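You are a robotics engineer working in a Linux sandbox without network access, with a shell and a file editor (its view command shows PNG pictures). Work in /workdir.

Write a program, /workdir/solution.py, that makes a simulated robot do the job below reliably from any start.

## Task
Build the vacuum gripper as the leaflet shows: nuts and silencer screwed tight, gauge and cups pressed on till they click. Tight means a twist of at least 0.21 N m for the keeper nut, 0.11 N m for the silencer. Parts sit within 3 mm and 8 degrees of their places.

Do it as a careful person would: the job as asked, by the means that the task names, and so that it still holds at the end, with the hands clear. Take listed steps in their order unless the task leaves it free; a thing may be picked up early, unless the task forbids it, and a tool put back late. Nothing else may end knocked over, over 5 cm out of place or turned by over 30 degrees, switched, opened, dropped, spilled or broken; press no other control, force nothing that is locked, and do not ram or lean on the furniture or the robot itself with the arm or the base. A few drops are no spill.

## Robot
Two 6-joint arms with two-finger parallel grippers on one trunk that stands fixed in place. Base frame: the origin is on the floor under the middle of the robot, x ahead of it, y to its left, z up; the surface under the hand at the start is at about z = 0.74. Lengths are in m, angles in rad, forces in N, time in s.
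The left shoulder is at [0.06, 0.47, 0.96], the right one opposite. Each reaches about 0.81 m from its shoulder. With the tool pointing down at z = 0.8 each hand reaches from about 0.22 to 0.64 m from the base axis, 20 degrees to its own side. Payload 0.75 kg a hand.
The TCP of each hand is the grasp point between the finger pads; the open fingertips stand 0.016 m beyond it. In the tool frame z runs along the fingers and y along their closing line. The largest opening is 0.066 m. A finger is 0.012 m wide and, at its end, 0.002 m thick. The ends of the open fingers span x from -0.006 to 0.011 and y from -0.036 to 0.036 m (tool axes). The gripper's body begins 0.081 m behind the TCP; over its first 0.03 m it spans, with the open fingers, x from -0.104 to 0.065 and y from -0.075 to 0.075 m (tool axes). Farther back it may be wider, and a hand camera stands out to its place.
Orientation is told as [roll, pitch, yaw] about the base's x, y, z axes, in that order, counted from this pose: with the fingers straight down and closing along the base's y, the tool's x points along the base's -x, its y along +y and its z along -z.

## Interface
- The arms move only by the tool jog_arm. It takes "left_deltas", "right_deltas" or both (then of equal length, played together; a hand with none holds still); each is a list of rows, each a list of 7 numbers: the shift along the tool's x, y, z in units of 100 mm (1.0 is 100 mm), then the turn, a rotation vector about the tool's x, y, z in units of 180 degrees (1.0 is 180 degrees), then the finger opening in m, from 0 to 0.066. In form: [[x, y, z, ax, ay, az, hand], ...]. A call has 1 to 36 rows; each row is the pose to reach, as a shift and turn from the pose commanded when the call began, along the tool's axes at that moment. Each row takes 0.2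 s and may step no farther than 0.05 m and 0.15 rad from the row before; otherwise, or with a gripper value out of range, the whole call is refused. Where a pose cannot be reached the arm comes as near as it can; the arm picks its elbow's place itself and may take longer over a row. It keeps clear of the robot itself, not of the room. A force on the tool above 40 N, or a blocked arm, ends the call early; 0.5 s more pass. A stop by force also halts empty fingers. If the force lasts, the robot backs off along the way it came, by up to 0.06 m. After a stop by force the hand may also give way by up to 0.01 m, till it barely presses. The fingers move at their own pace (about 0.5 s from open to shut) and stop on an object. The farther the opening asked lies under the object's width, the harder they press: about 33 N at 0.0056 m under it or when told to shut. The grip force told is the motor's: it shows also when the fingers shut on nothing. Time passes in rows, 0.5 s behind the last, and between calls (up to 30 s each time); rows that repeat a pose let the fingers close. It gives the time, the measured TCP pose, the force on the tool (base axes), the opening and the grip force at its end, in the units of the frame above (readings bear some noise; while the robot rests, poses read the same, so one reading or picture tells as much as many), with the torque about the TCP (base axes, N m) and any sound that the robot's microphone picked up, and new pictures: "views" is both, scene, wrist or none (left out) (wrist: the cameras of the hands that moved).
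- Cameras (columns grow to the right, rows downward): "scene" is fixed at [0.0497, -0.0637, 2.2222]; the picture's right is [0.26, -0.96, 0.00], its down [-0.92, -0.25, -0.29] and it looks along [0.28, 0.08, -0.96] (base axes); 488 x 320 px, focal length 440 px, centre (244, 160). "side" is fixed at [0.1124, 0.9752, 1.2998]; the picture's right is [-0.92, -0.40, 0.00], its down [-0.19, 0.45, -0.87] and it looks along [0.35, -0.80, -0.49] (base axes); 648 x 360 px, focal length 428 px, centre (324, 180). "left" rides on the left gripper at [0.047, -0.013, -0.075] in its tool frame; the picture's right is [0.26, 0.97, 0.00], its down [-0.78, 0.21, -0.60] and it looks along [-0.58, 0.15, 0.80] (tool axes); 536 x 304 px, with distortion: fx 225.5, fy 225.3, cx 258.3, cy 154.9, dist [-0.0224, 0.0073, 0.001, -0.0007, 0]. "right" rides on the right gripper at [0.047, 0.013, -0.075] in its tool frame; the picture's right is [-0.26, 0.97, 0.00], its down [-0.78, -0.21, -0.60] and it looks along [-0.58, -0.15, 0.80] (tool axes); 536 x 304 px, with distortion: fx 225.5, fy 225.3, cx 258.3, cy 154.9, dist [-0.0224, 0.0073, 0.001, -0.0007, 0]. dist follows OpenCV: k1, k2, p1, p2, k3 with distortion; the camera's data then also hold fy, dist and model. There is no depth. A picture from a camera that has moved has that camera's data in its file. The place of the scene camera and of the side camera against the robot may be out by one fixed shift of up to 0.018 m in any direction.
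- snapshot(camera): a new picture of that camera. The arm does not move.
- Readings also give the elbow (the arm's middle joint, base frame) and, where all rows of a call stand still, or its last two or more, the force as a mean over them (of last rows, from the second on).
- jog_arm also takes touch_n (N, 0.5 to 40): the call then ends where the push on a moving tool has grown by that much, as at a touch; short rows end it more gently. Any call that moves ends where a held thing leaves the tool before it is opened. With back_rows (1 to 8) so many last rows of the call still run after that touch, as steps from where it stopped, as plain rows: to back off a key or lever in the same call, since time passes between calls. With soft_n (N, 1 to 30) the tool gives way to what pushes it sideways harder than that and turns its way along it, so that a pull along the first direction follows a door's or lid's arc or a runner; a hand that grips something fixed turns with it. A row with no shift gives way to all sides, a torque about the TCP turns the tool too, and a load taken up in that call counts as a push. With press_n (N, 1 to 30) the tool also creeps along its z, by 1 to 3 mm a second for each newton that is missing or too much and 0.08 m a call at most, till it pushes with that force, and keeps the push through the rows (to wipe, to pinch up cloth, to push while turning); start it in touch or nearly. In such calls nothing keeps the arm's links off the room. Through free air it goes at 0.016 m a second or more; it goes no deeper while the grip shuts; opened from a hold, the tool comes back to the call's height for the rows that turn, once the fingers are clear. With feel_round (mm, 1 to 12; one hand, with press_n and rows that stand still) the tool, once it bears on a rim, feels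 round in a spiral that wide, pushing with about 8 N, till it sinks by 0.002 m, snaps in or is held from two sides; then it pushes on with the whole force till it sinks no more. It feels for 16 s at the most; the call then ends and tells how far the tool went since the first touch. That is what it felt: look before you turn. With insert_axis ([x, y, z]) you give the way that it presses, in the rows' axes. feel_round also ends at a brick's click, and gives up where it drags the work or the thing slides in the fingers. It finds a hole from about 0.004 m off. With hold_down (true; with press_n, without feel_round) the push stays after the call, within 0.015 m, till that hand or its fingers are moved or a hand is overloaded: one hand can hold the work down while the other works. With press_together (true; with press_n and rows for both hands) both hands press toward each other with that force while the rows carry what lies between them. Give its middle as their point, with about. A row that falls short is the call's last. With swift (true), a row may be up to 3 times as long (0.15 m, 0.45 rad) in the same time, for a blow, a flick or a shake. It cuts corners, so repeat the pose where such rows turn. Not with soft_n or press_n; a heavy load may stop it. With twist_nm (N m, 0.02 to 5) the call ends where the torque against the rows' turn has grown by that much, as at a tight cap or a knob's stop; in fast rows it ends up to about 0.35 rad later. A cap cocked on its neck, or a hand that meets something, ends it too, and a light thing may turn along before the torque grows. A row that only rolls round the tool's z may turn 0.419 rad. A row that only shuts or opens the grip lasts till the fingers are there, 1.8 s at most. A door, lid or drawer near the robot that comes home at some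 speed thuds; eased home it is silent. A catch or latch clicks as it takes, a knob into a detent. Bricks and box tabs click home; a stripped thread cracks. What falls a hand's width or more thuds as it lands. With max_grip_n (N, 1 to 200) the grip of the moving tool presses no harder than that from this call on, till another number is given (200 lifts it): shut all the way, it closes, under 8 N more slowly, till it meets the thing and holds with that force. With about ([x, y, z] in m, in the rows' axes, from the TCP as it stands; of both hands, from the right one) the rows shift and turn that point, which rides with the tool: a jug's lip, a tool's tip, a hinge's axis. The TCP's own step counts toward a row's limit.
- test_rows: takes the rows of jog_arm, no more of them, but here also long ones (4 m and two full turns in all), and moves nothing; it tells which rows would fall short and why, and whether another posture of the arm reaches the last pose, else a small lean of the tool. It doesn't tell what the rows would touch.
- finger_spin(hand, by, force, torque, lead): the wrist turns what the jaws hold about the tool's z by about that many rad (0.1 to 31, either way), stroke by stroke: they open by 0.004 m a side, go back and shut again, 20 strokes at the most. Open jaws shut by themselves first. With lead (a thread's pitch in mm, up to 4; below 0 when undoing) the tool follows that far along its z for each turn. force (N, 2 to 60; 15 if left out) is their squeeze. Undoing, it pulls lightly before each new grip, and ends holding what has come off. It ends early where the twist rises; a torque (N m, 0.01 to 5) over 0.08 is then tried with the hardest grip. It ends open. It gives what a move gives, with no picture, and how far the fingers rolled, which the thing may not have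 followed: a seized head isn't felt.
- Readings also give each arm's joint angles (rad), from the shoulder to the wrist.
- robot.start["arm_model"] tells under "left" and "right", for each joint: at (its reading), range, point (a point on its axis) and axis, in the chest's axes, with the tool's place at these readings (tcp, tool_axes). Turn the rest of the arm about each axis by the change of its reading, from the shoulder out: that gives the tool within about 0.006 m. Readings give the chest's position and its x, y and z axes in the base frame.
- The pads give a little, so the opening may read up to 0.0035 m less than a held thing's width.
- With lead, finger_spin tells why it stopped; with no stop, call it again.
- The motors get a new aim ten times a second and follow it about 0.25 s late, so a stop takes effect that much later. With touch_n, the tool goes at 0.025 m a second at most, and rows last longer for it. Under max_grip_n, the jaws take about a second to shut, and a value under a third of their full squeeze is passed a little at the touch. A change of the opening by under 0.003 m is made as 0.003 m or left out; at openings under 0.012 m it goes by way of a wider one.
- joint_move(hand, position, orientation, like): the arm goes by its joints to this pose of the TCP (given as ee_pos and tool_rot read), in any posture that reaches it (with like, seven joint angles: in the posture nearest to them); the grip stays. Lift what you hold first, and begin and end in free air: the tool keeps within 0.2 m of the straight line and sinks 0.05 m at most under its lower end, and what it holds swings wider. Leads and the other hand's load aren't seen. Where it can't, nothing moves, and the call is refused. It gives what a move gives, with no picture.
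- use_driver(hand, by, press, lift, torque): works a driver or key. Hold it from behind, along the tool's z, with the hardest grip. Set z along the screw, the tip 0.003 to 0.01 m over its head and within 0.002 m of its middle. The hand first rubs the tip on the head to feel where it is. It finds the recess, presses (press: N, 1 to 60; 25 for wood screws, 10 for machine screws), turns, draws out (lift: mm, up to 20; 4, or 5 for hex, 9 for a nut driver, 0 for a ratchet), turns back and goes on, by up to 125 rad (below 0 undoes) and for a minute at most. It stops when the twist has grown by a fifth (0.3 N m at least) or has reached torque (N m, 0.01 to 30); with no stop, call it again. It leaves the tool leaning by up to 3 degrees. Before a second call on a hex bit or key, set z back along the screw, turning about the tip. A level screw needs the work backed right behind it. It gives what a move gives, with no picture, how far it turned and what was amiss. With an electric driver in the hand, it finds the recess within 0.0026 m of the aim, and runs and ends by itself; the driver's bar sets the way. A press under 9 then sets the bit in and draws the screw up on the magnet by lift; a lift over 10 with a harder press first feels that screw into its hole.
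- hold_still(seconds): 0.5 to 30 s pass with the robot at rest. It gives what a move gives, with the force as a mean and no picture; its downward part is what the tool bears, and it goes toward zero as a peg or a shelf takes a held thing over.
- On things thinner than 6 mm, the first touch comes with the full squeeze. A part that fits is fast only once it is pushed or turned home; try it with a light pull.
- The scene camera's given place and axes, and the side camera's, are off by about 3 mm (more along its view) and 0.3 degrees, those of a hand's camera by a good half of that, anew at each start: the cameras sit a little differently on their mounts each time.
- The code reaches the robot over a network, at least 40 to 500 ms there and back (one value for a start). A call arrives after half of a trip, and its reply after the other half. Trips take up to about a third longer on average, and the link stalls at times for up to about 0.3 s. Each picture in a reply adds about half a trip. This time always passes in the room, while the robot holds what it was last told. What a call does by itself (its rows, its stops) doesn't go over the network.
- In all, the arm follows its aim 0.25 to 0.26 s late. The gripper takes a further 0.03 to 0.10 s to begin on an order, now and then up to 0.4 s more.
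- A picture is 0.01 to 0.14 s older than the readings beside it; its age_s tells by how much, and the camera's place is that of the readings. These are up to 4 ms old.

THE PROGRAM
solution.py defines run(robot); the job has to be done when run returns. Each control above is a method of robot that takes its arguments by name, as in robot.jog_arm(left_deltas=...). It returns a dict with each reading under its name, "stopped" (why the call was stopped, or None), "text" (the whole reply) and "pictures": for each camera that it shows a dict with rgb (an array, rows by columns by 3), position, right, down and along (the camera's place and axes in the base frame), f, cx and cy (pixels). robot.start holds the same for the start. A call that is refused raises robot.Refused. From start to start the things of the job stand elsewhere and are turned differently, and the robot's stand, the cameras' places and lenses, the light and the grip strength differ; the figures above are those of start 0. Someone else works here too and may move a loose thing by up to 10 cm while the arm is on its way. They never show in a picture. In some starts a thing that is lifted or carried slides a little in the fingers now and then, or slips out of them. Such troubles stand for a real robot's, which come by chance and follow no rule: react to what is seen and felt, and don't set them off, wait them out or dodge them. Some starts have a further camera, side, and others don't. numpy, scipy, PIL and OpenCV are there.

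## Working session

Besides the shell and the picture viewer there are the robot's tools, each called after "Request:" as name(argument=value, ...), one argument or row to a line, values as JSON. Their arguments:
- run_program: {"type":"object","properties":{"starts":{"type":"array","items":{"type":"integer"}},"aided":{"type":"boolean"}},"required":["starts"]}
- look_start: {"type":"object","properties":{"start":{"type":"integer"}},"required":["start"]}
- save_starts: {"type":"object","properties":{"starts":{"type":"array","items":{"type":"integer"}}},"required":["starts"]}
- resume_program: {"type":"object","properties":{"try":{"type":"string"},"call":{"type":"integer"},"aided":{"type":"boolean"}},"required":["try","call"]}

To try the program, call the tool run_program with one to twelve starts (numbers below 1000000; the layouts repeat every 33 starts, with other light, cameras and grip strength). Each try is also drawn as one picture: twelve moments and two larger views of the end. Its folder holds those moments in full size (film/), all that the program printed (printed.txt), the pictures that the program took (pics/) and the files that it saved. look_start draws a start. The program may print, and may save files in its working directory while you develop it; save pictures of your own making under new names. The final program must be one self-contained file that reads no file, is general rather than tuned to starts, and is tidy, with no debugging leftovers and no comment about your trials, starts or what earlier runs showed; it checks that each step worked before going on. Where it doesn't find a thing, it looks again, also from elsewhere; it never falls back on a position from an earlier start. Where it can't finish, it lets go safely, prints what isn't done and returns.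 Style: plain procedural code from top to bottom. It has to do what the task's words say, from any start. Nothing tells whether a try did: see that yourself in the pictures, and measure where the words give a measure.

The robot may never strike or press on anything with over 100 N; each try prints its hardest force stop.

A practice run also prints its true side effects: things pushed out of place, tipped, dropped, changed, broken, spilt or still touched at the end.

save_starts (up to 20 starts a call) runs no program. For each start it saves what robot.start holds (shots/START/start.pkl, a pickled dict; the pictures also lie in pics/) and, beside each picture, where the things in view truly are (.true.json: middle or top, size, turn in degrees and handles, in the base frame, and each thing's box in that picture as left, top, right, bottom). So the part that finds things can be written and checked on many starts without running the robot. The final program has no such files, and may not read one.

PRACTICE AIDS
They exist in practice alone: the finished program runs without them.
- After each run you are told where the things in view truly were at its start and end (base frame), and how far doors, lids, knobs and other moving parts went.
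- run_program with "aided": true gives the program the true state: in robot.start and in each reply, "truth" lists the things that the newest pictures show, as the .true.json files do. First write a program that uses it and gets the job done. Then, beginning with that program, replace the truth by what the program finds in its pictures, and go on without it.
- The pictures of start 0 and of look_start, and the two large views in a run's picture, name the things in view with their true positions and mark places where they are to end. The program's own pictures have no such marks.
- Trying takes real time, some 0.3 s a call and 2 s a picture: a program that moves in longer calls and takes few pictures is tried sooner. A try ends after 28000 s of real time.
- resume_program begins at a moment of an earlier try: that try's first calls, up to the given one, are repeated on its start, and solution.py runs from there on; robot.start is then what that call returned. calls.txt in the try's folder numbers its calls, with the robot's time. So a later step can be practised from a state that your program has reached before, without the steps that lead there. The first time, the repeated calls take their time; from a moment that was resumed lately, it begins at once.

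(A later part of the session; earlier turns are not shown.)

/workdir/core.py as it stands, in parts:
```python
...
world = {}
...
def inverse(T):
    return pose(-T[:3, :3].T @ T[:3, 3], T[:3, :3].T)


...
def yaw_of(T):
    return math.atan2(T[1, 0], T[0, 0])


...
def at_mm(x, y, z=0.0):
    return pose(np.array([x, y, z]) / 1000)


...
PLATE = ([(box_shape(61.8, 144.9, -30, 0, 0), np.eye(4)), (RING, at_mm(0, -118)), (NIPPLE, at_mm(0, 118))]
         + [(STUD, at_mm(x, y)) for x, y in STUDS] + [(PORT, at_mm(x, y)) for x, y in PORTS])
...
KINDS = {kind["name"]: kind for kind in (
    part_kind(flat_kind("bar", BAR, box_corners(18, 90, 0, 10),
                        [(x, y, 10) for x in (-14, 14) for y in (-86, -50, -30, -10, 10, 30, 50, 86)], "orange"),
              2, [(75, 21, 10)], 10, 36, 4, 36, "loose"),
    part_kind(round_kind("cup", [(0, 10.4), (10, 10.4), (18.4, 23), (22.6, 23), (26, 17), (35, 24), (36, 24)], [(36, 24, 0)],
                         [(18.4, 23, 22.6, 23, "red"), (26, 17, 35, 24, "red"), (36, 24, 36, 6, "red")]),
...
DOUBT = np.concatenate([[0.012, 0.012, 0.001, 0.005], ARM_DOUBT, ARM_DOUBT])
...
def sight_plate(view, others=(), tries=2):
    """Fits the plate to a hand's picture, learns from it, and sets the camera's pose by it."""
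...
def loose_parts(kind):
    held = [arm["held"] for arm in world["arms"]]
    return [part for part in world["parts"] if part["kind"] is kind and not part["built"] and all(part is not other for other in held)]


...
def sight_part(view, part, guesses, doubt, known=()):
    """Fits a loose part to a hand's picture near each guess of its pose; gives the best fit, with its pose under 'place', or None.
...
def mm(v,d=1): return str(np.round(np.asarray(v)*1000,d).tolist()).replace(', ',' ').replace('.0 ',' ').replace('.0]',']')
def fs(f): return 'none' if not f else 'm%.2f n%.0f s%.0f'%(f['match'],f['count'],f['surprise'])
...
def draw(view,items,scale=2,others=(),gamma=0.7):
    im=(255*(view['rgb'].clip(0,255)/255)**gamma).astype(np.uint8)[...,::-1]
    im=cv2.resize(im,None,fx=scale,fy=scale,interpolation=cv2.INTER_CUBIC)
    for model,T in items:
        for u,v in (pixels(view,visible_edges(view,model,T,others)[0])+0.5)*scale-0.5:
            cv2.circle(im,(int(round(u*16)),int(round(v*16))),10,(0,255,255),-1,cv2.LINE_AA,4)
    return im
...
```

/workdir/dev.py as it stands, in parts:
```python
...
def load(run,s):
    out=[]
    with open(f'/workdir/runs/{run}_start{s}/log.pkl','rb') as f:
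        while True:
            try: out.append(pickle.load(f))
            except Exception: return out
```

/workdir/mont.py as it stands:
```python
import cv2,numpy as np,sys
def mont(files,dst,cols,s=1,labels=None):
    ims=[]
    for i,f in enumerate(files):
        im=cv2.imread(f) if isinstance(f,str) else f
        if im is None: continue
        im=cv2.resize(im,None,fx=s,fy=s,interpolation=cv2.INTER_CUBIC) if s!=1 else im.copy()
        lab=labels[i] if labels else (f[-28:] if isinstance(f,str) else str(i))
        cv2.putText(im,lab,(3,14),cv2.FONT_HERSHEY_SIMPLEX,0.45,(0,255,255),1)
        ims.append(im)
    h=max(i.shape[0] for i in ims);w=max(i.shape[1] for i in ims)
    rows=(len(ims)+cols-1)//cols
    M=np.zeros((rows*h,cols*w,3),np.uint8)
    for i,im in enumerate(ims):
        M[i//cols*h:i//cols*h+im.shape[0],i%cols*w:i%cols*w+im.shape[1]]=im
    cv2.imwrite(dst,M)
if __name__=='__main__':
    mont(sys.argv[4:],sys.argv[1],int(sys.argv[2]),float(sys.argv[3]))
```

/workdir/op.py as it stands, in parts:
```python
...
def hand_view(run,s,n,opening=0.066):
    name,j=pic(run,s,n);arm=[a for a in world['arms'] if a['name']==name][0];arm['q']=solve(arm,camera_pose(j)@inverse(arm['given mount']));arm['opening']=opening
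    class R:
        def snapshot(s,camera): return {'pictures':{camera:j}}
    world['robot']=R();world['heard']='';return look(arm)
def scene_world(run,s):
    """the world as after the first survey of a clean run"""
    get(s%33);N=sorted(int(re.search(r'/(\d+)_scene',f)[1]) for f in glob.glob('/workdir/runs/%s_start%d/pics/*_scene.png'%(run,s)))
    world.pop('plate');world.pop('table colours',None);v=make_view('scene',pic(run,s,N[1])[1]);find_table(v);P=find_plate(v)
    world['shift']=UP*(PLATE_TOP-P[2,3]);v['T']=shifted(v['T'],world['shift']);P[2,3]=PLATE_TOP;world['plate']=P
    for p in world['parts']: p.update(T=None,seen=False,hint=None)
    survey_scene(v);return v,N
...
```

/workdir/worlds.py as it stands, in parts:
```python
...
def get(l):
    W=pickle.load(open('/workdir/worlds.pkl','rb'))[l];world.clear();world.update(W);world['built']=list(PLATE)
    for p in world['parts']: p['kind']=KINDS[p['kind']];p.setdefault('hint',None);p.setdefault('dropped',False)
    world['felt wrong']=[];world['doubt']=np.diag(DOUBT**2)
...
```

View /workdir/v/m.png

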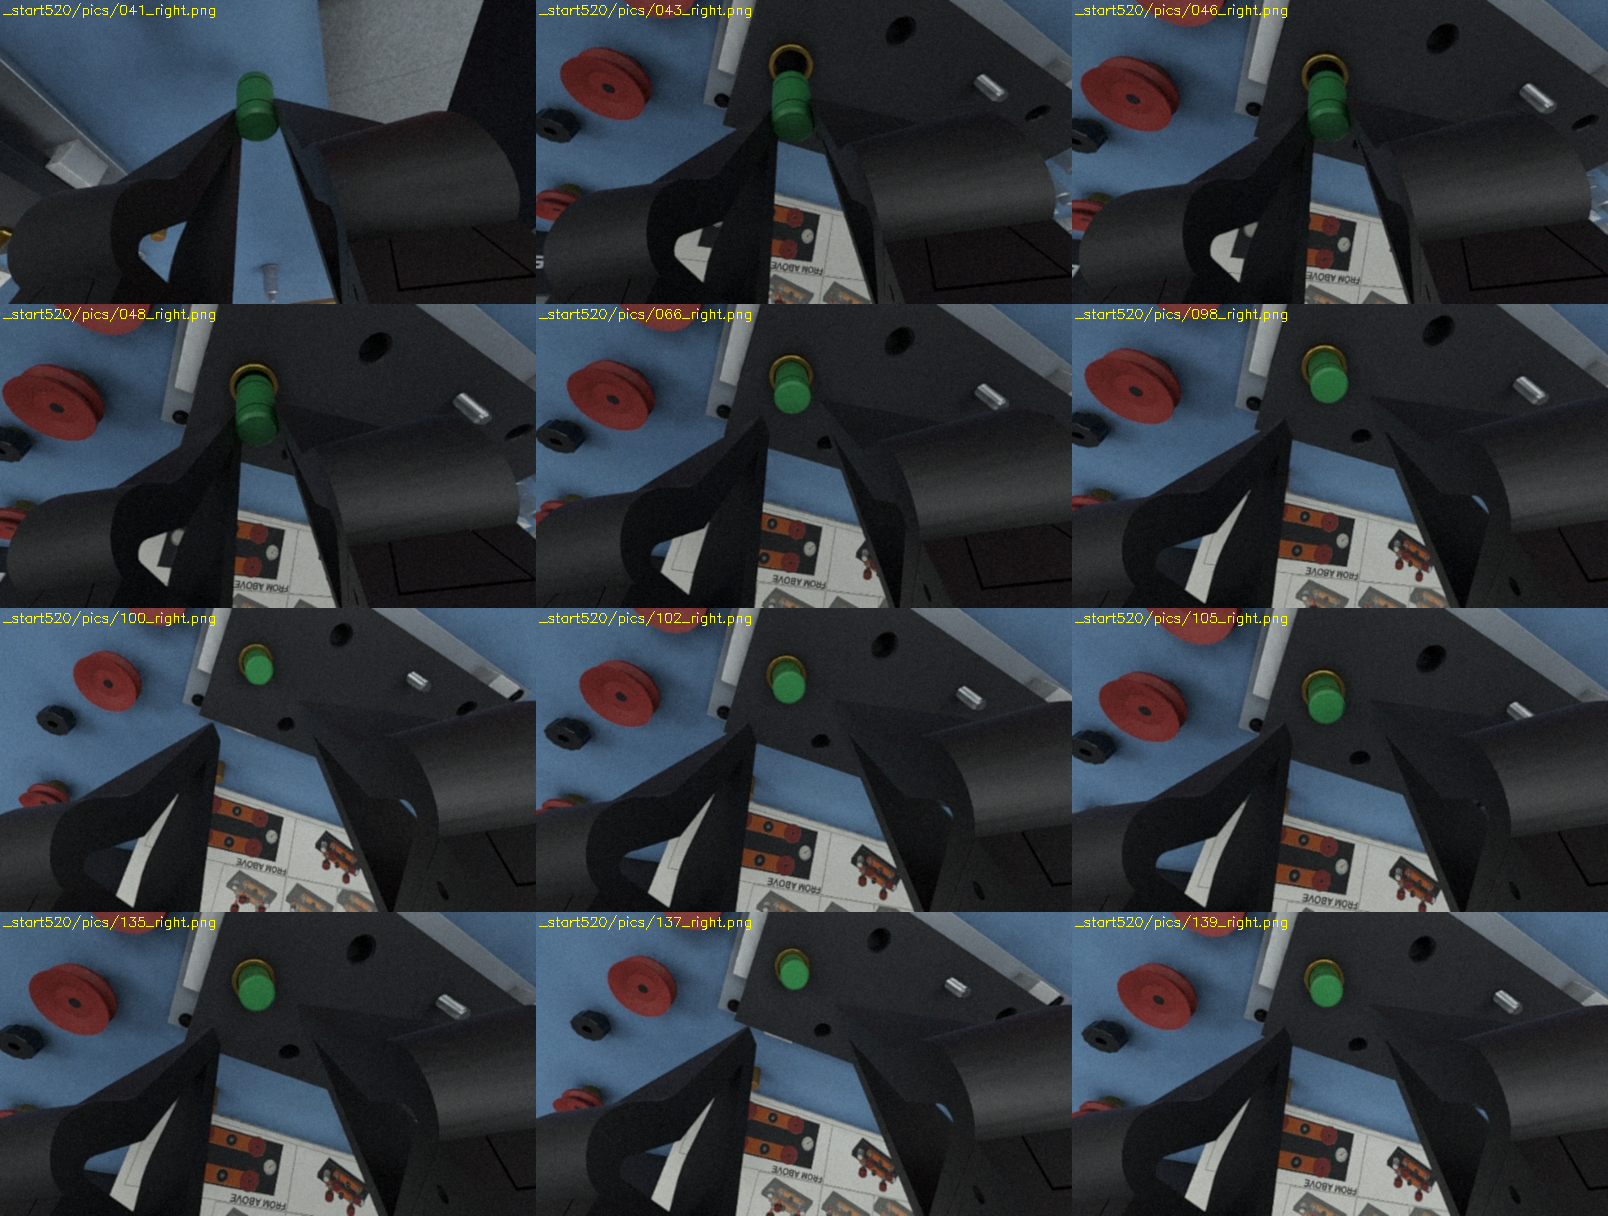

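```bash
cd /workdir; sed -n 1,140p runs/036_start520/calls.txt | cut -c1-170; cat worlds.py; cat src/g_survey.py | sed -n 1,275p
```

```text
1 5.5 s jog_arm
2 9.9 s jog_arm
3 10.1 s snapshot
4 20.3 s jog_arm
5 20.5 s snapshot
6 23.7 s jog_arm
7 23.8 s snapshot
8 27.6 s jog_arm
9 27.8 s snapshot
10 30.3 s jog_arm
11 30.4 s snapshot
12 37.2 s jog_arm
13 43.5 s jog_arm
14 43.6 s snapshot
15 47.0 s jog_arm
16 47.1 s snapshot
17 50.9 s jog_arm
18 51.1 s snapshot
19 53.7 s jog_arm
20 53.8 s snapshot
21 55.6 s jog_arm
22 61.9 s jog_arm
23 62.0 s snapshot
24 79.7 s jog_arm
25 79.9 s snapshot
26 82.5 s jog_arm
27 82.6 s snapshot
28 84.6 s jog_arm
29 84.7 s snapshot
30 86.3 s jog_arm
31 87.6 s jog_arm
32 87.7 s snapshot
33 91.2 s jog_arm
34 91.3 s snapshot
35 93.3 s jog_arm
36 93.4 s snapshot
37 95.0 s jog_arm
38 95.2 s snapshot
39 97.0 s jog_arm
40 97.8 s jog_arm
41 98.7 s jog_arm
42 99.5 s jog_arm
43 100.3 s jog_arm
44 101.2 s jog_arm
45 102.0 s jog_arm
46 102.8 s jog_arm
47 103.7 s jog_arm
48 104.5 s jog_arm
49 105.4 s jog_arm
50 106.2 s jog_arm
51 107.2 s jog_arm
52 108.3 s jog_arm
53 109.7 s jog_arm
54 109.8 s snapshot
55 111.8 s jog_arm
56 113.2 s jog_arm
57 114.0 s jog_arm
58 114.9 s jog_arm
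59 115.7 s jog_arm
60 116.7 s jog_arm
61 117.5 s jog_arm
62 118.3 s jog_arm
63 119.2 s jog_arm
64 120.2 s jog_arm
65 121.0 s jog_arm
66 121.8 s jog_arm
67 124.5 s jog_arm
68 125.3 s jog_arm
69 128.0 s jog_arm
70 128.8 s jog_arm
71 129.6 s jog_arm
72 132.3 s jog_arm
73 133.1 s jog_arm
74 135.7 s jog_arm
75 136.6 s jog_arm
76 137.4 s jog_arm
77 138.2 s jog_arm
78 139.5 s jog_arm
79 140.5 s jog_arm
80 141.6 s jog_arm
81 141.7 s snapshot
82 144.0 s jog_arm
83 144.1 s snapshot
84 146.4 s jog_arm
85 146.6 s snapshot
86 148.7 s jog_arm
87 148.8 s snapshot
88 150.3 s jog_arm
89 151.5 s jog_arm
90 152.4 s jog_arm
91 153.3 s jog_arm
92 154.1 s jog_arm
93 154.9 s jog_arm
94 155.8 s jog_arm
95 156.6 s jog_arm
96 157.5 s jog_arm
97 158.3 s jog_arm
98 159.1 s jog_arm
99 160.0 s jog_arm
100 162.6 s jog_arm
101 163.5 s jog_arm
102 166.1 s jog_arm
103 166.9 s jog_arm
104 169.6 s jog_arm
105 170.5 s jog_arm
106 173.1 s jog_arm
107 173.9 s jog_arm
108 174.8 s jog_arm
109 175.6 s jog_arm
110 176.4 s jog_arm
111 177.7 s jog_arm
112 178.7 s jog_arm
113 179.7 s jog_arm
114 179.9 s snapshot
115 182.0 s jog_arm
116 182.1 s snapshot
117 184.5 s jog_arm
118 184.6 s snapshot
119 186.7 s jog_arm
120 186.8 s snapshot
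121 188.3 s jog_arm
122 188.4 s snapshot
123 189.9 s jog_arm
124 191.2 s jog_arm
125 192.1 s jog_arm
126 192.9 s jog_arm
127 193.8 s jog_arm
128 194.6 s jog_arm
129 195.4 s jog_arm
130 196.2 s jog_arm
131 197.1 s jog_arm
132 197.9 s jog_arm
133 198.7 s jog_arm
134 199.6 s jog_arm
135 200.4 s jog_arm
136 203.1 s jog_arm
137 203.9 s jog_arm
138 206.6 s jog_arm
139 207.5 s jog_arm
140 210.1 s jog_arm
"""cache of surveyed worlds, one a layout"""
from sv import *
import pickle
def table():
    out={}
    for run in('028','027','026','025','023','022','021','020'):
        for s in starts(run): out.setdefault(s%33,(run,s))
    return out
def get(l):
    W=pickle.load(open('/workdir/worlds.pkl','rb'))[l];world.clear();world.update(W);world['built']=list(PLATE)
    for p in world['parts']: p['kind']=KINDS[p['kind']];p.setdefault('hint',None);p.setdefault('dropped',False)
    world['felt wrong']=[];world['doubt']=np.diag(DOUBT**2)
def stage(name):
    """build all steps before this kind"""
    for n,places in STEPS:
        if n==name: break
        for xy,p in zip(places,loose_parts(KINDS[n])): p.update(T=world['plate']@at_mm(*xy,KINDS[n]['seat']),built=True,seat=at_mm(*xy,KINDS[n]['seat']))
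if __name__=='__main__':
    out={}
    for l,(run,s) in sorted(table().items()):
        v,P,tr=survey_of(run,s);W={k:world[k] for k in('arms','plate','table','furniture','covers','empty','handled','leeway')}
        W['covers']=[(a,list(b)) for a,b in W['covers']];W['parts']=[dict(p,kind=p['kind']['name']) for p in world['parts']];out[l]=pickle.loads(pickle.dumps(W))
        print(l,run,s,mm(P[:2,3],0),'lost',[p['kind'] for p in W['parts'] if p['T'] is None],'leaflet',mm(world['furniture'][1][:2],0),round(world['furniture'][1][5]*1000),'table',mm(world['table'].min(0),0),mm(world['table'].max(0),0),flush=True)
    pickle.dump(out,open('worlds.pkl','wb'))
# ------------------------------------------------------------ finding the parts

NEAR = 0.14


def find_table(view):
    """Notes the outline of the table's top, which may go on in the shade of the robot's stand."""
    grid = level_grid([0.5, 0.0], 0.9)
    blue = cv2.morphologyEx(np.uint8(from_above(view, SHADE["table"], grid) > 0.6), cv2.MORPH_OPEN, np.ones((5, 5)))
    _, labels, stats, _ = cv2.connectedComponentsWithStats(cv2.dilate(blue, np.ones((7, 7))))
    top = grid[(labels == 1 + np.argmax(stats[1:, cv2.CC_STAT_AREA])) & (blue > 0)]
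    top = np.vstack([top, top[top[:, 0] < 0.215] * [0, 1, 1] + [0.155, 0, 0]])
    world["table"] = cv2.approxPolyDP(cv2.convexHull(np.float32(top[:, :2])), 0.004, True)[:, 0].astype(float)


def find_plate(view):
    """The plate's pose as the scene camera has it, or None. Its ends are told apart by the brass: a nipple at one, a ring at the other."""
    back, fits = inverse(view["T"]), []
    spread = spread_in(back[:3, :3], [0.005, 0.005, 0.008], [0, 0, 0.05])
    circle = 0.0115 * np.array([about_z(a)[:, 0] for a in np.arange(12) * math.pi / 6])
    for _, T in seek(view, MANIFOLD, [0.45, 0.0], 0.5, 3)[:2]:
        for half_turn in (0, math.pi):
            found = fit(view, PLATE, back @ pose([*T[:2, 3], PLATE_TOP], T[:3, :3] @ about_z(half_turn)), spread, (), 4)
            if found and found["match"] > 0.3:
                T = view["T"] @ found["T"]
                ends = [sample(view["rgb"], pixels(view, apply(found["T"], size * circle + [0, y, 0.006]))).mean(0) @ [1, 0, -1]
                        for y in (0.118, -0.118) for size in (0.25, 1)]
                fits.append((found["count"] * (1 + 0.3 * np.sign(np.dot(ends, [1, -1, -1, 1]))), T))
    return max(fits, key=lambda f: f[0])[1] if fits else None


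def find_furniture(view):
    """Notes the robot's stand, the leaflet, which leans back from its front edge, and the rail."""
    world["furniture"], world["covers"] = [block(pose(np.zeros(3)), 0.173, 0.6, 0, 0.885)], []
    grid = level_grid([0.5, 0.0], 0.8) + 0.012 * UP
    things = np.uint8((from_above(view, SHADE["any"], grid) > 0.6) & (inset(grid) > 0.01))
    things = cv2.morphologyEx(cv2.medianBlur(things, 5), cv2.MORPH_OPEN, np.ones((31, 21)))
    count, labels, stats, _ = cv2.connectedComponentsWithStats(things)
    if count > 1:
        sheet = grid[labels == 1 + np.argmax(stats[1:, cv2.CC_STAT_AREA])]
        edge = np.array([sheet[sheet[:, 1] == y][0] for y in np.unique(sheet[:, 1])])
        lines = [(about_z(a), x) for a in np.arange(-0.7, 0.7, 0.01) for x in (edge @ about_z(a))[::5, 0]]
        R, x = max(lines, key=lambda line: np.exp(-((edge @ line[0][:, 0] - line[1]) / 0.004) ** 2).sum())
        along = (edge @ R)[abs(edge @ R[:, 0] - x) < 0.008, 1]
        front, half = pose(R @ [x, (along.min() + along.max()) / 2, TABLE], R), np.ptp(along) / 2 + 0.002
        world["furniture"] += [block(front @ at_mm(96 + 13 * k, 0), 0.1, half + 0.006, 0, TABLE + 0.0225 * (k + 1)) for k in range(14)]
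        wedge = [(x, y, z) for y in (-half, half) for x, z in ((-0.002, 0), (0.155, 0.27), (0.25, 0))]
        world["covers"].append((apply(front, wedge), SHADE))
    cover_furniture(view)
    for score, T in seek(view, RAIL, [0.45, 0.0], 0.75, 3)[:1]:
        if score > 0.3:
            world["furniture"].append(block(T, 0.023, 0.103, 0, TABLE + 0.022))
            world["covers"].append((apply(T, RAIL["corners"] * [1.15, 1.03, 1]), ["grey", "white"]))


def loose_parts(kind):
    held = [arm["held"] for arm in world["arms"]]
    return [part for part in world["parts"] if part["kind"] is kind and not part["built"] and all(part is not other for other in held)]


def middle_of(part):
    return apply(part["T"], part["kind"]["height"] / 2 * UP)


def shoulder_distance(point):
    return min(np.linalg.norm(point[:2] - arm["shoulder"][:2]) for arm in world["arms"])


def noted(record, kind, T):
    """How often a place near T is noted for this kind."""
    return sum(other is kind and np.linalg.norm(T[:2, 3] - point[:2]) < 0.025 for other, point in world[record])


def seen_at(part, T):
    """Takes note of a close sighting, which stays as a hint should the part get lost."""
    part.update(T=T, seen=True, hint=T[:3, 3].copy())


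def give_up_place(part):
    """Takes note that a part is not where it was thought to be."""
    say("GONE", part["kind"]["name"], mm(middle_of(part), 0))  # dev
    world["empty"].append((part["kind"], middle_of(part)))
    part.update(T=None, seen=False)


def cover_furniture(view):
    for points, materials in world["covers"]:
        cover(view, points, materials)
    for y in (118, -118):
        cover(view, apply(world["plate"] @ at_mm(0, y), box_corners(13, 13, 0, 10)), ["bronze", "orange"])


def cover_parts(view):
    for part in world["parts"]:
        if part["T"] is not None:
            cover(view, apply(part["T"], part["kind"]["corners"]))


def survey_scene(view):
    """Finds the loose parts in the scene camera's picture, but keeps what a hand's camera saw where the picture bears it out."""
    find_table(view)
    cover(view, apply(shifted(world["plate"], (TABLE - PLATE_TOP) * UP), MANIFOLD["corners"]), ["grey", "white", "black", "any"])
    find_furniture(view)
    cover_furniture(view)
    for part in world["parts"]:
        if part["T"] is None or part["built"]:
            continue
        if floor_under(middle_of(part)) > TABLE:
            part["seen"] = False
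        elif not part["seen"] or colour_fit(view, part["kind"], part["T"], 0.005)[0] < 0.2:
            part.update(T=None, seen=False)
    cover_parts(view)
    for kind in KINDS.values():
        survey_kind(view, kind, 0.25 if sum(other is kind for other, _ in world["empty"]) < 2 else 0.75, 0.75)


def survey_kind(view, kind, least_near, least_far):
    """Gives the lost parts of a kind the places where the scene camera's picture shows their colours with at least these scores,
    near where one last was and far from there. A place counts for more where the part would stand upright."""
    lost = [part for part in loose_parts(kind) if part["T"] is None]
    away = lambda part, T: NEAR if part["hint"] is None else np.linalg.norm(part["hint"][:2] - T[:2, 3])
    places = [T for _, T in (seek(view, kind, [0.45, 0.0], 0.75, len(lost) + 5) if lost else ())
              if shoulder_distance(T[:3, 3]) < 0.8 and not noted("empty", kind, T)
              and (kind["name"] in world["handled"] or floor_under(T[:3, 3]) == TABLE)]
    while lost:
        fits = [(score, T, min(away(part, T) for part in lost)) for score, T in (colour_fit(view, kind, T) for T in places)]
        fits = [(score, T, gap) for score, T, gap in fits if score > (least_near if gap <= NEAR else least_far)]
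        if not fits:
            return
        score, T, _ = max(fits, key=lambda f: f[0] + 0.2 * upright(f[1]) + 0.2 * (f[2] < NEAR))
        if not kind["round"]:
            spread = spread_in(view["T"][:3, :3].T, [0.004, 0.004, 0], [0, 0, 0.08])
            found = fit(view, kind["model"], inverse(view["T"]) @ T, spread)
            T = view["T"] @ found["T"] if found else T
        say("scene", kind["name"], "%.2f" % score, mm(T[:3, 3], 0), "%.1f" % T[2, 2])  # dev
        lost.sort(key=lambda part: -away(part, T))
        part = lost.pop()
        part["score"] = score  # dev
        part.update(T=T, seen=False, hint=T[:3, 3].copy() if score > 0.7 else part["hint"])
        cover(view, apply(T, kind["corners"]))


def loose_bodies(view, skip=None):
    """The loose parts near the camera, which may hide things from it."""
    near = [part for part in world["parts"] if part["T"] is not None and not part["built"] and part is not skip
            and np.linalg.norm((part["T"] - view["T"])[:3, 3]) < 0.25]
    return [(shape, inverse(view["T"]) @ part["T"] @ local) for part in near for shape, local in part["kind"]["model"]]


def clash(kind, T, other):
    """Whether a part of this kind at T would take the room of another."""
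    gap = np.linalg.norm((apply(T, kind["height"] / 2 * UP) - middle_of(other))[:2])
    return gap < 0.3 * (kind["width"] + other["kind"]["width"]) + 0.003


def sight_part(view, part, guesses, doubt, known=()):
    """Fits a loose part to a hand's picture near each guess of its pose; gives the best fit, with its pose under 'place', or None.
    The known parts, and those of its kind that are built in, are never taken for it."""
    kind, back, fits = part["kind"], inverse(view["T"]), []
    known = [*known, *(other for other in world["parts"] if other["kind"] is kind and other["built"])]
    for T in guesses:
        on_plate = floor_under(T[:3, 3]) > TABLE
        yaw = 0 if kind["round"] and abs(T[2, 2]) > 0.95 else (40 if kind["round"] else 10) * doubt
        spread = spread_in(back[:3, :3], [doubt, doubt, 0.004 if on_plate else 0.0015], [0.025 if on_plate else 0.004] * 2 + [yaw])
        fixed = [(shape, back @ world["plate"] @ local) for shape, local in built_shapes()]
        found = fit(view, kind["model"], back @ T, spread, fixed + loose_bodies(view, part), 4)
        place = view["T"] @ found["T"] if found else None
        if found and not any(clash(kind, place, other) for other in known):
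            fits.append(dict(found, place=place, colour=colour_fit(view, kind, place)[0]))
    found = max(fits, key=lambda f: f["match"] + 0.5 * f["colour"] - 0.005 * f["surprise"], default=None)
    say("  part", kind["name"], fs(found), found and "c%.2f" % found["colour"], found and "up%.2f" % found["place"][2, 2])  # dev
    show(view, [(kind["model"], found["T"])] if found else [], "part")  # dev
    least = 0.45 if found and (upright(found["place"]) or doubt < 0.002) else 0.52
    return found if found and found["match"] > least and found["count"] > 12 and found["match"] + 0.5 * found["colour"] > 0.6 else None


def recognise(view, part, centre, radius):
    """Looks for a part around centre in a hand's picture, however it lies, and notes its pose; gives whether it was found."""
    kind = part["kind"]
    others = [other for other in world["parts"] if other is not part and other["T"] is not None]
    sure = [other for other in others if other["kind"] is kind or (other["seen"] and not other["built"])]
    cover_furniture(view)
    for other in others:
        if other["built"]:
            cover(view, apply(other["T"], other["kind"]["corners"]), other["kind"]["materials"])
    guesses = [T for T in [part["T"]] if T is not None] + [T for score, T in seek(view, kind, centre, radius, 5) if score > 0.12][:20]
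    for x, y in dict(STEPS)[kind["name"]]:
        seat = world["plate"] @ at_mm(x, y, kind["seat"])
        if np.linalg.norm(seat[:2, 3] - centre[:2]) < radius and kind["name"] in world["handled"]:
            guesses = [shifted(seat, height * UP) for height in np.arange(0, kind["entry"] + 0.002, 0.009)] + guesses
    guesses = [T for T in guesses if noted("felt wrong", kind, T) < 2 and noted("empty", kind, T) < 3
               and not any(clash(kind, T, other) for other in sure)]
    found = sight_part(view, part, guesses[:12], 0.007, sure)
    if not found or (radius > 0.1 and found["count"] * found["match"] < 17):
        return False
    if found["colour"] < 0.03 and floor_under(found["place"][:3, 3]) == TABLE:
        return False
    seen_at(part, found["place"])
    for other in others:
        if not other["built"] and not other["seen"] and clash(kind, part["T"], other):
            other["T"] = None
    return True


def look_at(point, distance, twist):
    """A picture of point from a hand's camera, from the side that twist asks for; None where no arm gets there."""
    skin, rows, options = hand_skin(OPEN), blocks(), []
    for arm in world["arms"]:
        for heading in np.linspace(-1.2, 1.2, 7):
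            for lean in (-0.3, -0.1, 0.1, 0.3, 0.5):
                R = hand_axes(bearing(arm, point) + heading, lean)
                T = pose(point - R @ apply(arm["mount"], distance * UP), R)
                if strain(arm, T) < math.inf and clearance(T, skin, rows) > 0.015:
                    options.append((strain(arm, T) + abs(heading - twist) + 2 * (lean + 0.2) ** 2 + 0.5 * parked(arm), arm, T))
    if not options:
        return None
    _, arm, T = min(options, key=lambda option: option[0])
    make_way(arm)
    arm["grip"] = OPEN
    travel(arm, solve(arm, T))
    view = look(arm)
    if floor_under(point) > TABLE:
        sight_plate(view, loose_bodies(view))
    return view


def inspect(part):
    """Looks closely at where a part is thought to be, from several sides if need be."""
    point = middle_of(part)
    for distance, twist in ((0.17, 0.0), (0.2, 1.2), (0.2, -1.2)):
        view = look_at(point, distance, twist)
        if view and recognise(view, part, point, 0.04):
            return
    give_up_place(part)


def sweep(kind):
    """Looks for the lost parts of a kind with the hands' cameras: where they last were, and then all over the table."""
    places = [np.array([x, y, TABLE]) for y in np.arange(-0.63, 0.82, 0.18) for x in (0.27, 0.44, 0.61, 0.76)]
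    places = [place for place in places if inset(place) > 0.03 and shoulder_distance(place) < 0.8]
    lost = [part for part in loose_parts(kind) if part["T"] is None]
    hints = [part["hint"] for part in lost if part["hint"] is not None]
    stops = [(np.array([*hint[:2], floor_under(hint)]), twist) for hint in hints for twist in (0.0, 1.0, -1.0)]
    near = stops[0][0] if stops else world["plate"][:3, 3]
    for point, twist in stops + [(place, 0.0) for place in sorted(places, key=lambda place: np.linalg.norm(place - near))]:
        view = look_at(point, 0.24, twist) if lost else None
        while view and lost and recognise(view, lost[-1], point, NEAR):
            lost.pop()


def check_stems(view):
    """Looks closely at each stem that has no bar over it yet and that the scene camera's picture does not show in its seat."""
    bars = [part["T"][:3, 3] for part in world["parts"] if part["kind"]["name"] == "bar" and part["T"] is not None]
    for part in world["parts"]:
        if part["built"] and part["kind"]["name"] == "stem" and all(np.linalg.norm(bar - part["T"][:3, 3]) > 0.075 for bar in bars):
            say("stem score %.2f" % colour_fit(view, part["kind"], part["T"], 0.004)[0])  # dev
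            if colour_fit(view, part["kind"], part["T"], 0.004)[0] < 0.15:
                part.update(built=False, seen=False)
                inspect(part)
                part["built"] = is_home(part, world["plate"] @ part["seat"], 0.003)


def survey(kind):
    """Looks over the table with the arms out of the way, and makes sure of the parts of this kind and of any that was carried."""
    make_way()
    view = take_picture("scene")
    view["T"] = shifted(view["T"], world["shift"])
    check_stems(view)
    survey_scene(view)
    for other in KINDS.values():
        if other is kind or other["name"] in world["handled"]:
            sweep(other)
    cover_parts(view)
    for other in KINDS.values():
        survey_kind(view, other, 0.25, 0.25)
```

```bash
cd /workdir; ls runs/036_start520; cat > d520.py <<'E'
from op import *
import core
core.say=print
run,s='036',520
get(s%33)
print('plate cached',mm(world['plate'][:3,3]))
v,N=scene_world(run,s)
print('plate',mm(world['plate'][:3,3]),yaw_of(world['plate']))
world['plate guess']=world['plate'].copy();world['sightings']=[];world['errors']=np.zeros(len(DOUBT));world['doubt']=np.diag(DOUBT**2)
for a in world['arms']:
    a['offsets']=np.zeros(6);a['learnt']=False
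    j=json.load(open('runs/%s_start%d/pics/000_%s.json'%(run,s,a['name'])))
    a['mount']=a['given mount']
for n in (7,9,12,14,19,21,24,26):
    v=hand_view(run,s,n);f=sight_plate(v,tries=6);print(n,fs(f),mm(v['arm']['offsets'],0),mm(world['plate'][:3,3]))
for a in world['arms']:a['learnt']=True
part=loose_parts(KINDS['cartridge'])[0];local=at_mm(0,-118,-14)
out=[]
for n in (66,98,100,102,105,135,137,139,142,144,174,176,178):
    v=hand_view(run,s,n,0.04);f=sight_plate(v)
    core.say=lambda *a:None
    g=sight_part(v,part,[world['plate']@local@at_mm(0,0,z) for z in(0,5,10)],0.001)
    core.say=print
    print(n,fs(f),g and mm((inverse(world['plate'])@g['place']-local)[:3,3]),g and mm((inverse(world['plate'])@g['place'])[:3,2],0),fs(g))
    out.append(draw(v,[(KINDS['cartridge']['model'],g['T']),(PLATE,f['T'])]) if g and f else None)
E
python d520.py 2>&1 | tail -40; grep -n "def draw" -A14 *.py | head -40
```

```text
calls.txt
film
film.png
pics
printed.txt
solution.py
plate cached [477.9 -2.2 787]
scene bar 0.98 [456 -378 740] 1.0
scene bar 0.84 [317 -339 740] 1.0
scene cup 0.97 [286 -83 740] 1.0
scene cup 0.96 [559 -227 740] 1.0
scene cup 0.96 [473 -203 740] 1.0
scene cup 0.95 [764 -302 740] 1.0
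scene cartridge 0.94 [278 70 740] 1.0
scene nut 0.72 [620 -447 740] 1.0
scene nut 0.66 [631 -278 740] 1.0
scene gauge 0.90 [435 330 740] 1.0
scene silencer 1.00 [575 491 740] 1.0
scene filter 0.78 [416 191 740] 1.0
scene filter 0.72 [663 389 740] 1.0
scene filter 0.68 [623 98 740] 1.0
scene filter 0.59 [636 -104 740] 1.0
scene stem 0.99 [351 388 740] 1.0
scene stem 0.99 [506 264 740] 1.0
scene stem 0.99 [467 206 740] 1.0
scene stem 0.96 [309 -9 740] 1.0
plate [483.4 -3.4 787] 0.002636670768467243
7 m0.90 n202 s1 [6 -2 0 25 12 -14] [477.3 -6.1 786.9]
9 m0.84 n139 s1 [4 -3 2 30 13 -17] [476.9 -6 786.8]
12 m0.88 n217 s0 [-0 -3 1 30 14 -22] [478.3 -4.4 786.9]
14 m0.86 n329 s2 [-10 -3 -0 32 18 -32] [481.9 -1.7 786.8]
19 m0.82 n136 s1 [18 1 -0 -49 -9 -1] [482.4 -1.4 786.8]
21 m0.81 n211 s1 [23 -0 1 -55 -10 4] [482.9 -1 786.8]
24 m0.75 n140 s0 [23 0 2 -55 -11 4] [483.1 -0.9 786.7]
26 m0.79 n329 s0 [23 0 3 -56 -13 3] [483.5 -0.7 786.6]
Traceback (most recent call last):
  File "/workdir/d520.py", line 22, in <module>
    g=sight_part(v,part,[world['plate']@local@at_mm(0,0,z) for z in(0,5,10)],0.001)
  File "/workdir/core.py", line 1501, in sight_part
    show(view, [(kind["model"], found["T"])] if found else [], "part")  # dev
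    ~~~~^^^^^^^^^^^^^^^^^^^^^^^^^^^^^^^^^^^^^^^^^^^^^^^^^^^^^^^^^^^^^^
  File "/workdir/core.py", line 2272, in show
    if SHOW[0]: cv2.imwrite('%04d_%s.jpg'%(world['robot'].n,name),draw(view,items),[1,80])
                                           ^^^^^^^^^^^^^^^^
AttributeError: 'R' object has no attribute 'n'
core.py:1937:def draw_out(arm, home):
core.py-1938-    """Lifts the held part off its seat; gives whether it came along."""
core.py-1939-    try:
core.py-1940-        slide(arm, (arm["held"]["kind"]["entry"] + 0.012 - height_over(arm, home)) * UP, GRIP, 0.04)
core.py-1941-    except Trouble:
core.py-1942-        return False
core.py-1943-    return True
core.py-1944-
core.py-1945-
core.py-1946-def seat_held(arm, seat):
core.py-1947-    """Brings the held part into its seat and lets it go there. A bar gets one try only, since drawing it off may take a stem along."""
core.py-1948-    part = arm["held"]
core.py-1949-    kind, local = part["kind"], inverse(world["plate"]) @ seat
core.py-1950-    for attempt in range(3 if kind["round"] else 1):
core.py-1951-        seat = world["plate"] @ local
--
core.py:2264:def draw(view,items,scale=2,others=(),gamma=0.7):
core.py-2265-    im=(255*(view['rgb'].clip(0,255)/255)**gamma).astype(np.uint8)[...,::-1]
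core.py-2266-    im=cv2.resize(im,None,fx=scale,fy=scale,interpolation=cv2.INTER_CUBIC)
core.py-2267-    for model,T in items:
core.py-2268-        for u,v in (pixels(view,visible_edges(view,model,T,others)[0])+0.5)*scale-0.5:
core.py-2269-            cv2.circle(im,(int(round(u*16)),int(round(v*16))),10,(0,255,255),-1,cv2.LINE_AA,4)
core.py-2270-    return im
core.py-2271-def show(view,items,name):
core.py-2272-    if SHOW[0]: cv2.imwrite('%04d_%s.jpg'%(world['robot'].n,name),draw(view,items),[1,80])
core.py-2273-def truth_of(name,p):
core.py-2274-    r=getattr(world['robot'],'last',{});T=[t for t in r.get('truth') or [] if NAMES.get(t['name'],t['name'].split()[-1])==name]
core.py-2275-    if not T: return ''
core.py-2276-    t=min(T,key=lambda t:np.linalg.norm(np.array(t['centre'][:2])-p[:2]));return 'TRUE %s foot %s tilt %s yaw %s'%(mm(t['centre'][:2]),mm(t['foot_top_z'][0]),t['tilt'],t['yaw'])
core.py-2277-def forces(arm):
core.py-2278-    r=world['reply'];n=arm['name'];return 'F',np.round(r.get(n+'_mean force') or r[n+'_force'],0).tolist(),'M',r[n+'_ft_torque'],'op',mm(arm['opening']),r['stopped'] or '',*[l for l in r['text'].split('\n') if any(w in l.lower() for w in('sound','click','crack','thud','heard','reach'))]
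--
final_a.py:1805:def draw_out(arm, home):
final_a.py-1806-    """Lifts the held part off its seat; gives whether it came along."""
final_a.py-1807-    try:
final_a.py-1808-        slide(arm, (arm["held"]["kind"]["entry"] + 0.012 - height_over(arm, home)) * UP, GRIP, 0.04)
final_a.py-1809-    except Trouble:
final_a.py-1810-        return False
final_a.py-1811-    return True
final_a.py-1812-
```

```bash
cd /workdir; P=runs/036_start520/pics; python - <<'E'
import cv2,sys
from mont import mont
P='/workdir/runs/036_start520/pics/'
ns=[144,174,176,178,180,182,184,187,190,192,194,196,198,201,203,208]
mont([cv2.imread(P+'%03d_right.png'%n)[0:200,120:400] for n in ns],'/workdir/v/m.png',4,1.5,[str(n) for n in ns])
E
```

```text
(no output)
```

View /workdir/v/m.png

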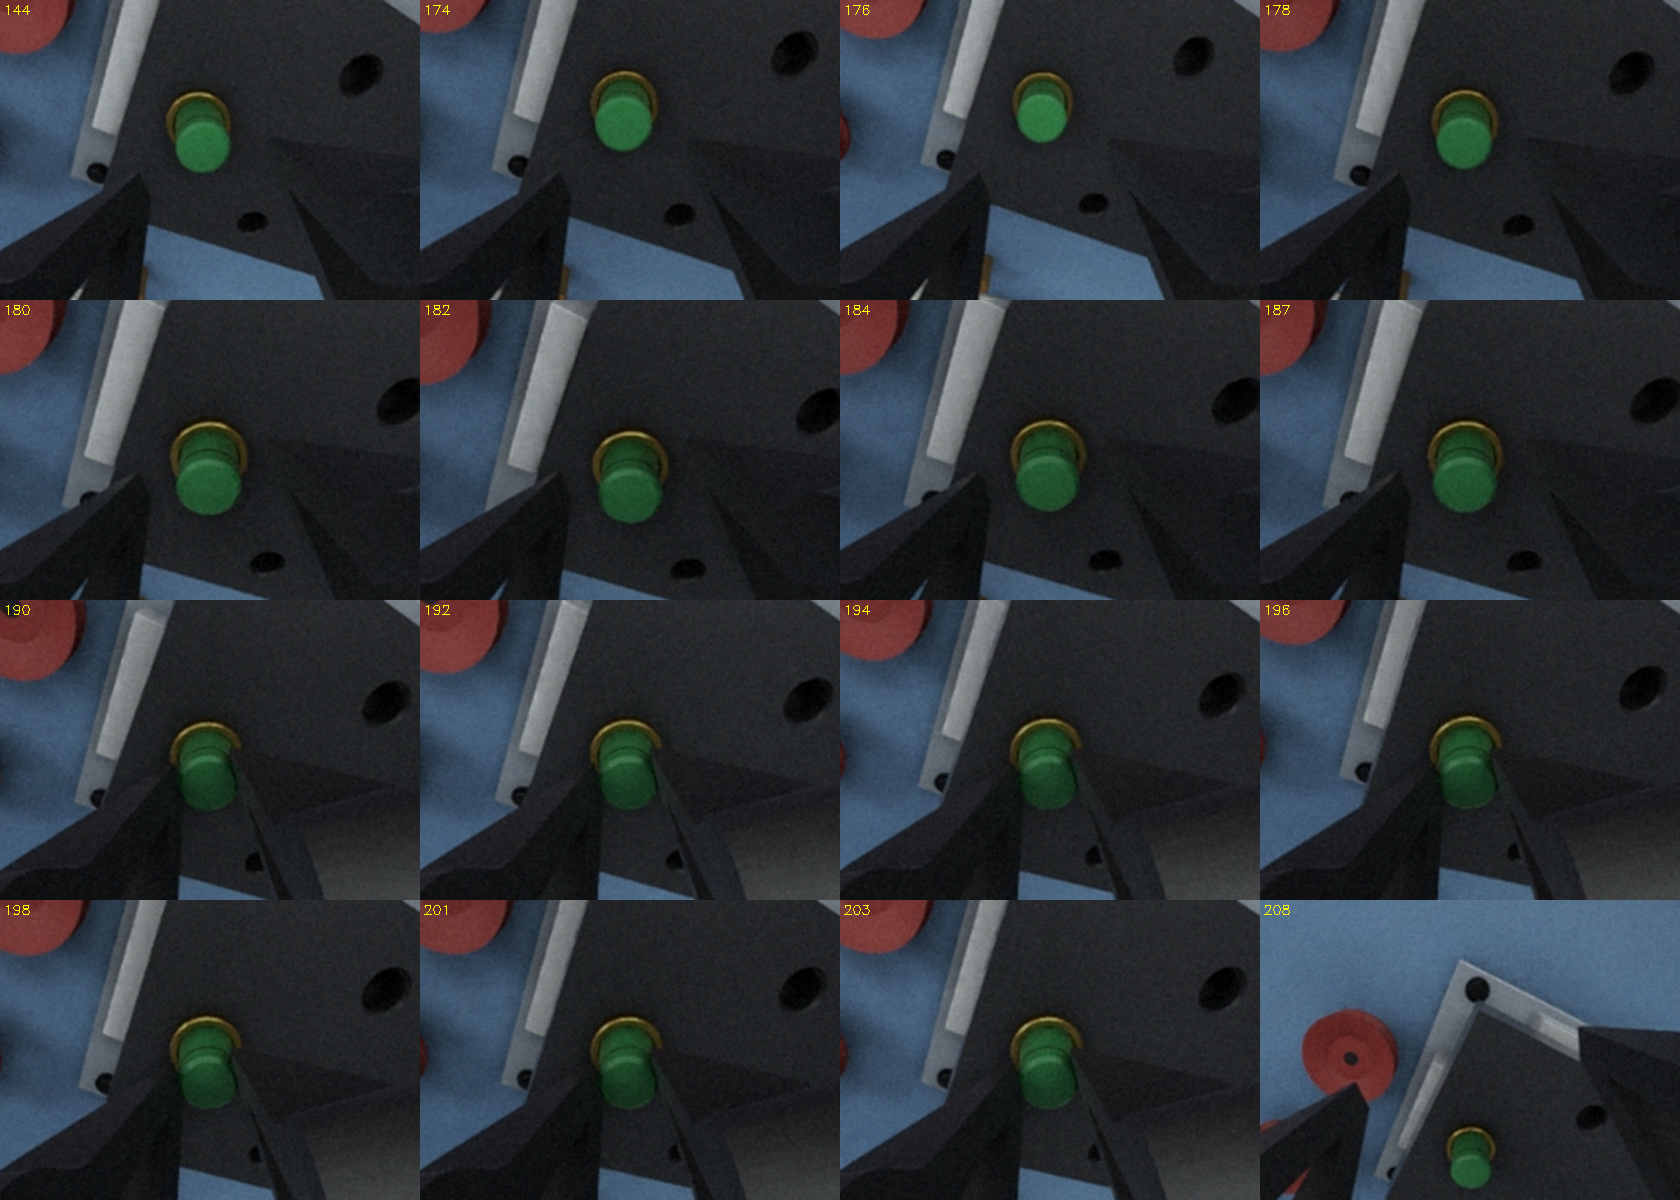

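```bash
cd /workdir; sed -i 's/^core.say=print$/core.say=print;core.SHOW[0]=False/' d520.py; python d520.py 2>&1 | tail -13; ls runs/036_start520/film; grep -n "tight" -r notes* 2>/dev/null | head
```

```text
66 m0.57 n152 s1 [-0.1 0.3 12.3] [-2 -5 1000] m0.72 n60 s0
98 m0.60 n172 s1 [-1.1 0.5 9.8] [-25 15 1000] m0.59 n50 s3
100 m0.67 n177 s0 [-1.1 0.6 9] [-20 19 1000] m0.57 n36 s3
102 m0.68 n176 s0 [-1 0.6 8.9] [-18 14 1000] m0.60 n43 s2
105 m0.64 n153 s0 [-1.4 0.5 10.4] [-30 14 999] m0.64 n52 s4
135 m0.64 n166 s1 [-1.2 -0 9.5] [-28 19 999] m0.61 n49 s3
137 m0.70 n186 s0 [-0.7 0.3 8.1] [-19 19 1000] m0.61 n38 s2
139 m0.65 n169 s0 [-1 0.3 8.8] [-19 16 1000] m0.58 n42 s2
142 m0.61 n150 s1 [-1.3 0.4 9.9] [-24 10 1000] m0.63 n51 s3
144 m0.61 n147 s0 [-0.5 0 9] [-29 29 999] m0.64 n51 s3
174 m0.60 n156 s1 [-0.6 -0.2 7.3] [-13 -24 1000] m0.68 n55 s2
176 m0.67 n170 s0 [-0.3 -0.2 6.2] [-6 -15 1000] m0.68 n47 s1
178 m0.61 n151 s0 [-0.4 0 6.5] [-3 -20 1000] m0.68 n52 s2
00_0s.png
01_62s.png
02_132s.png
03_207s.png
04_292s.png
05_439s.png
06_618s.png
07_738s.png
08_887s.png
09_1015s.png
10_1252s.png
11_1475s.png
```

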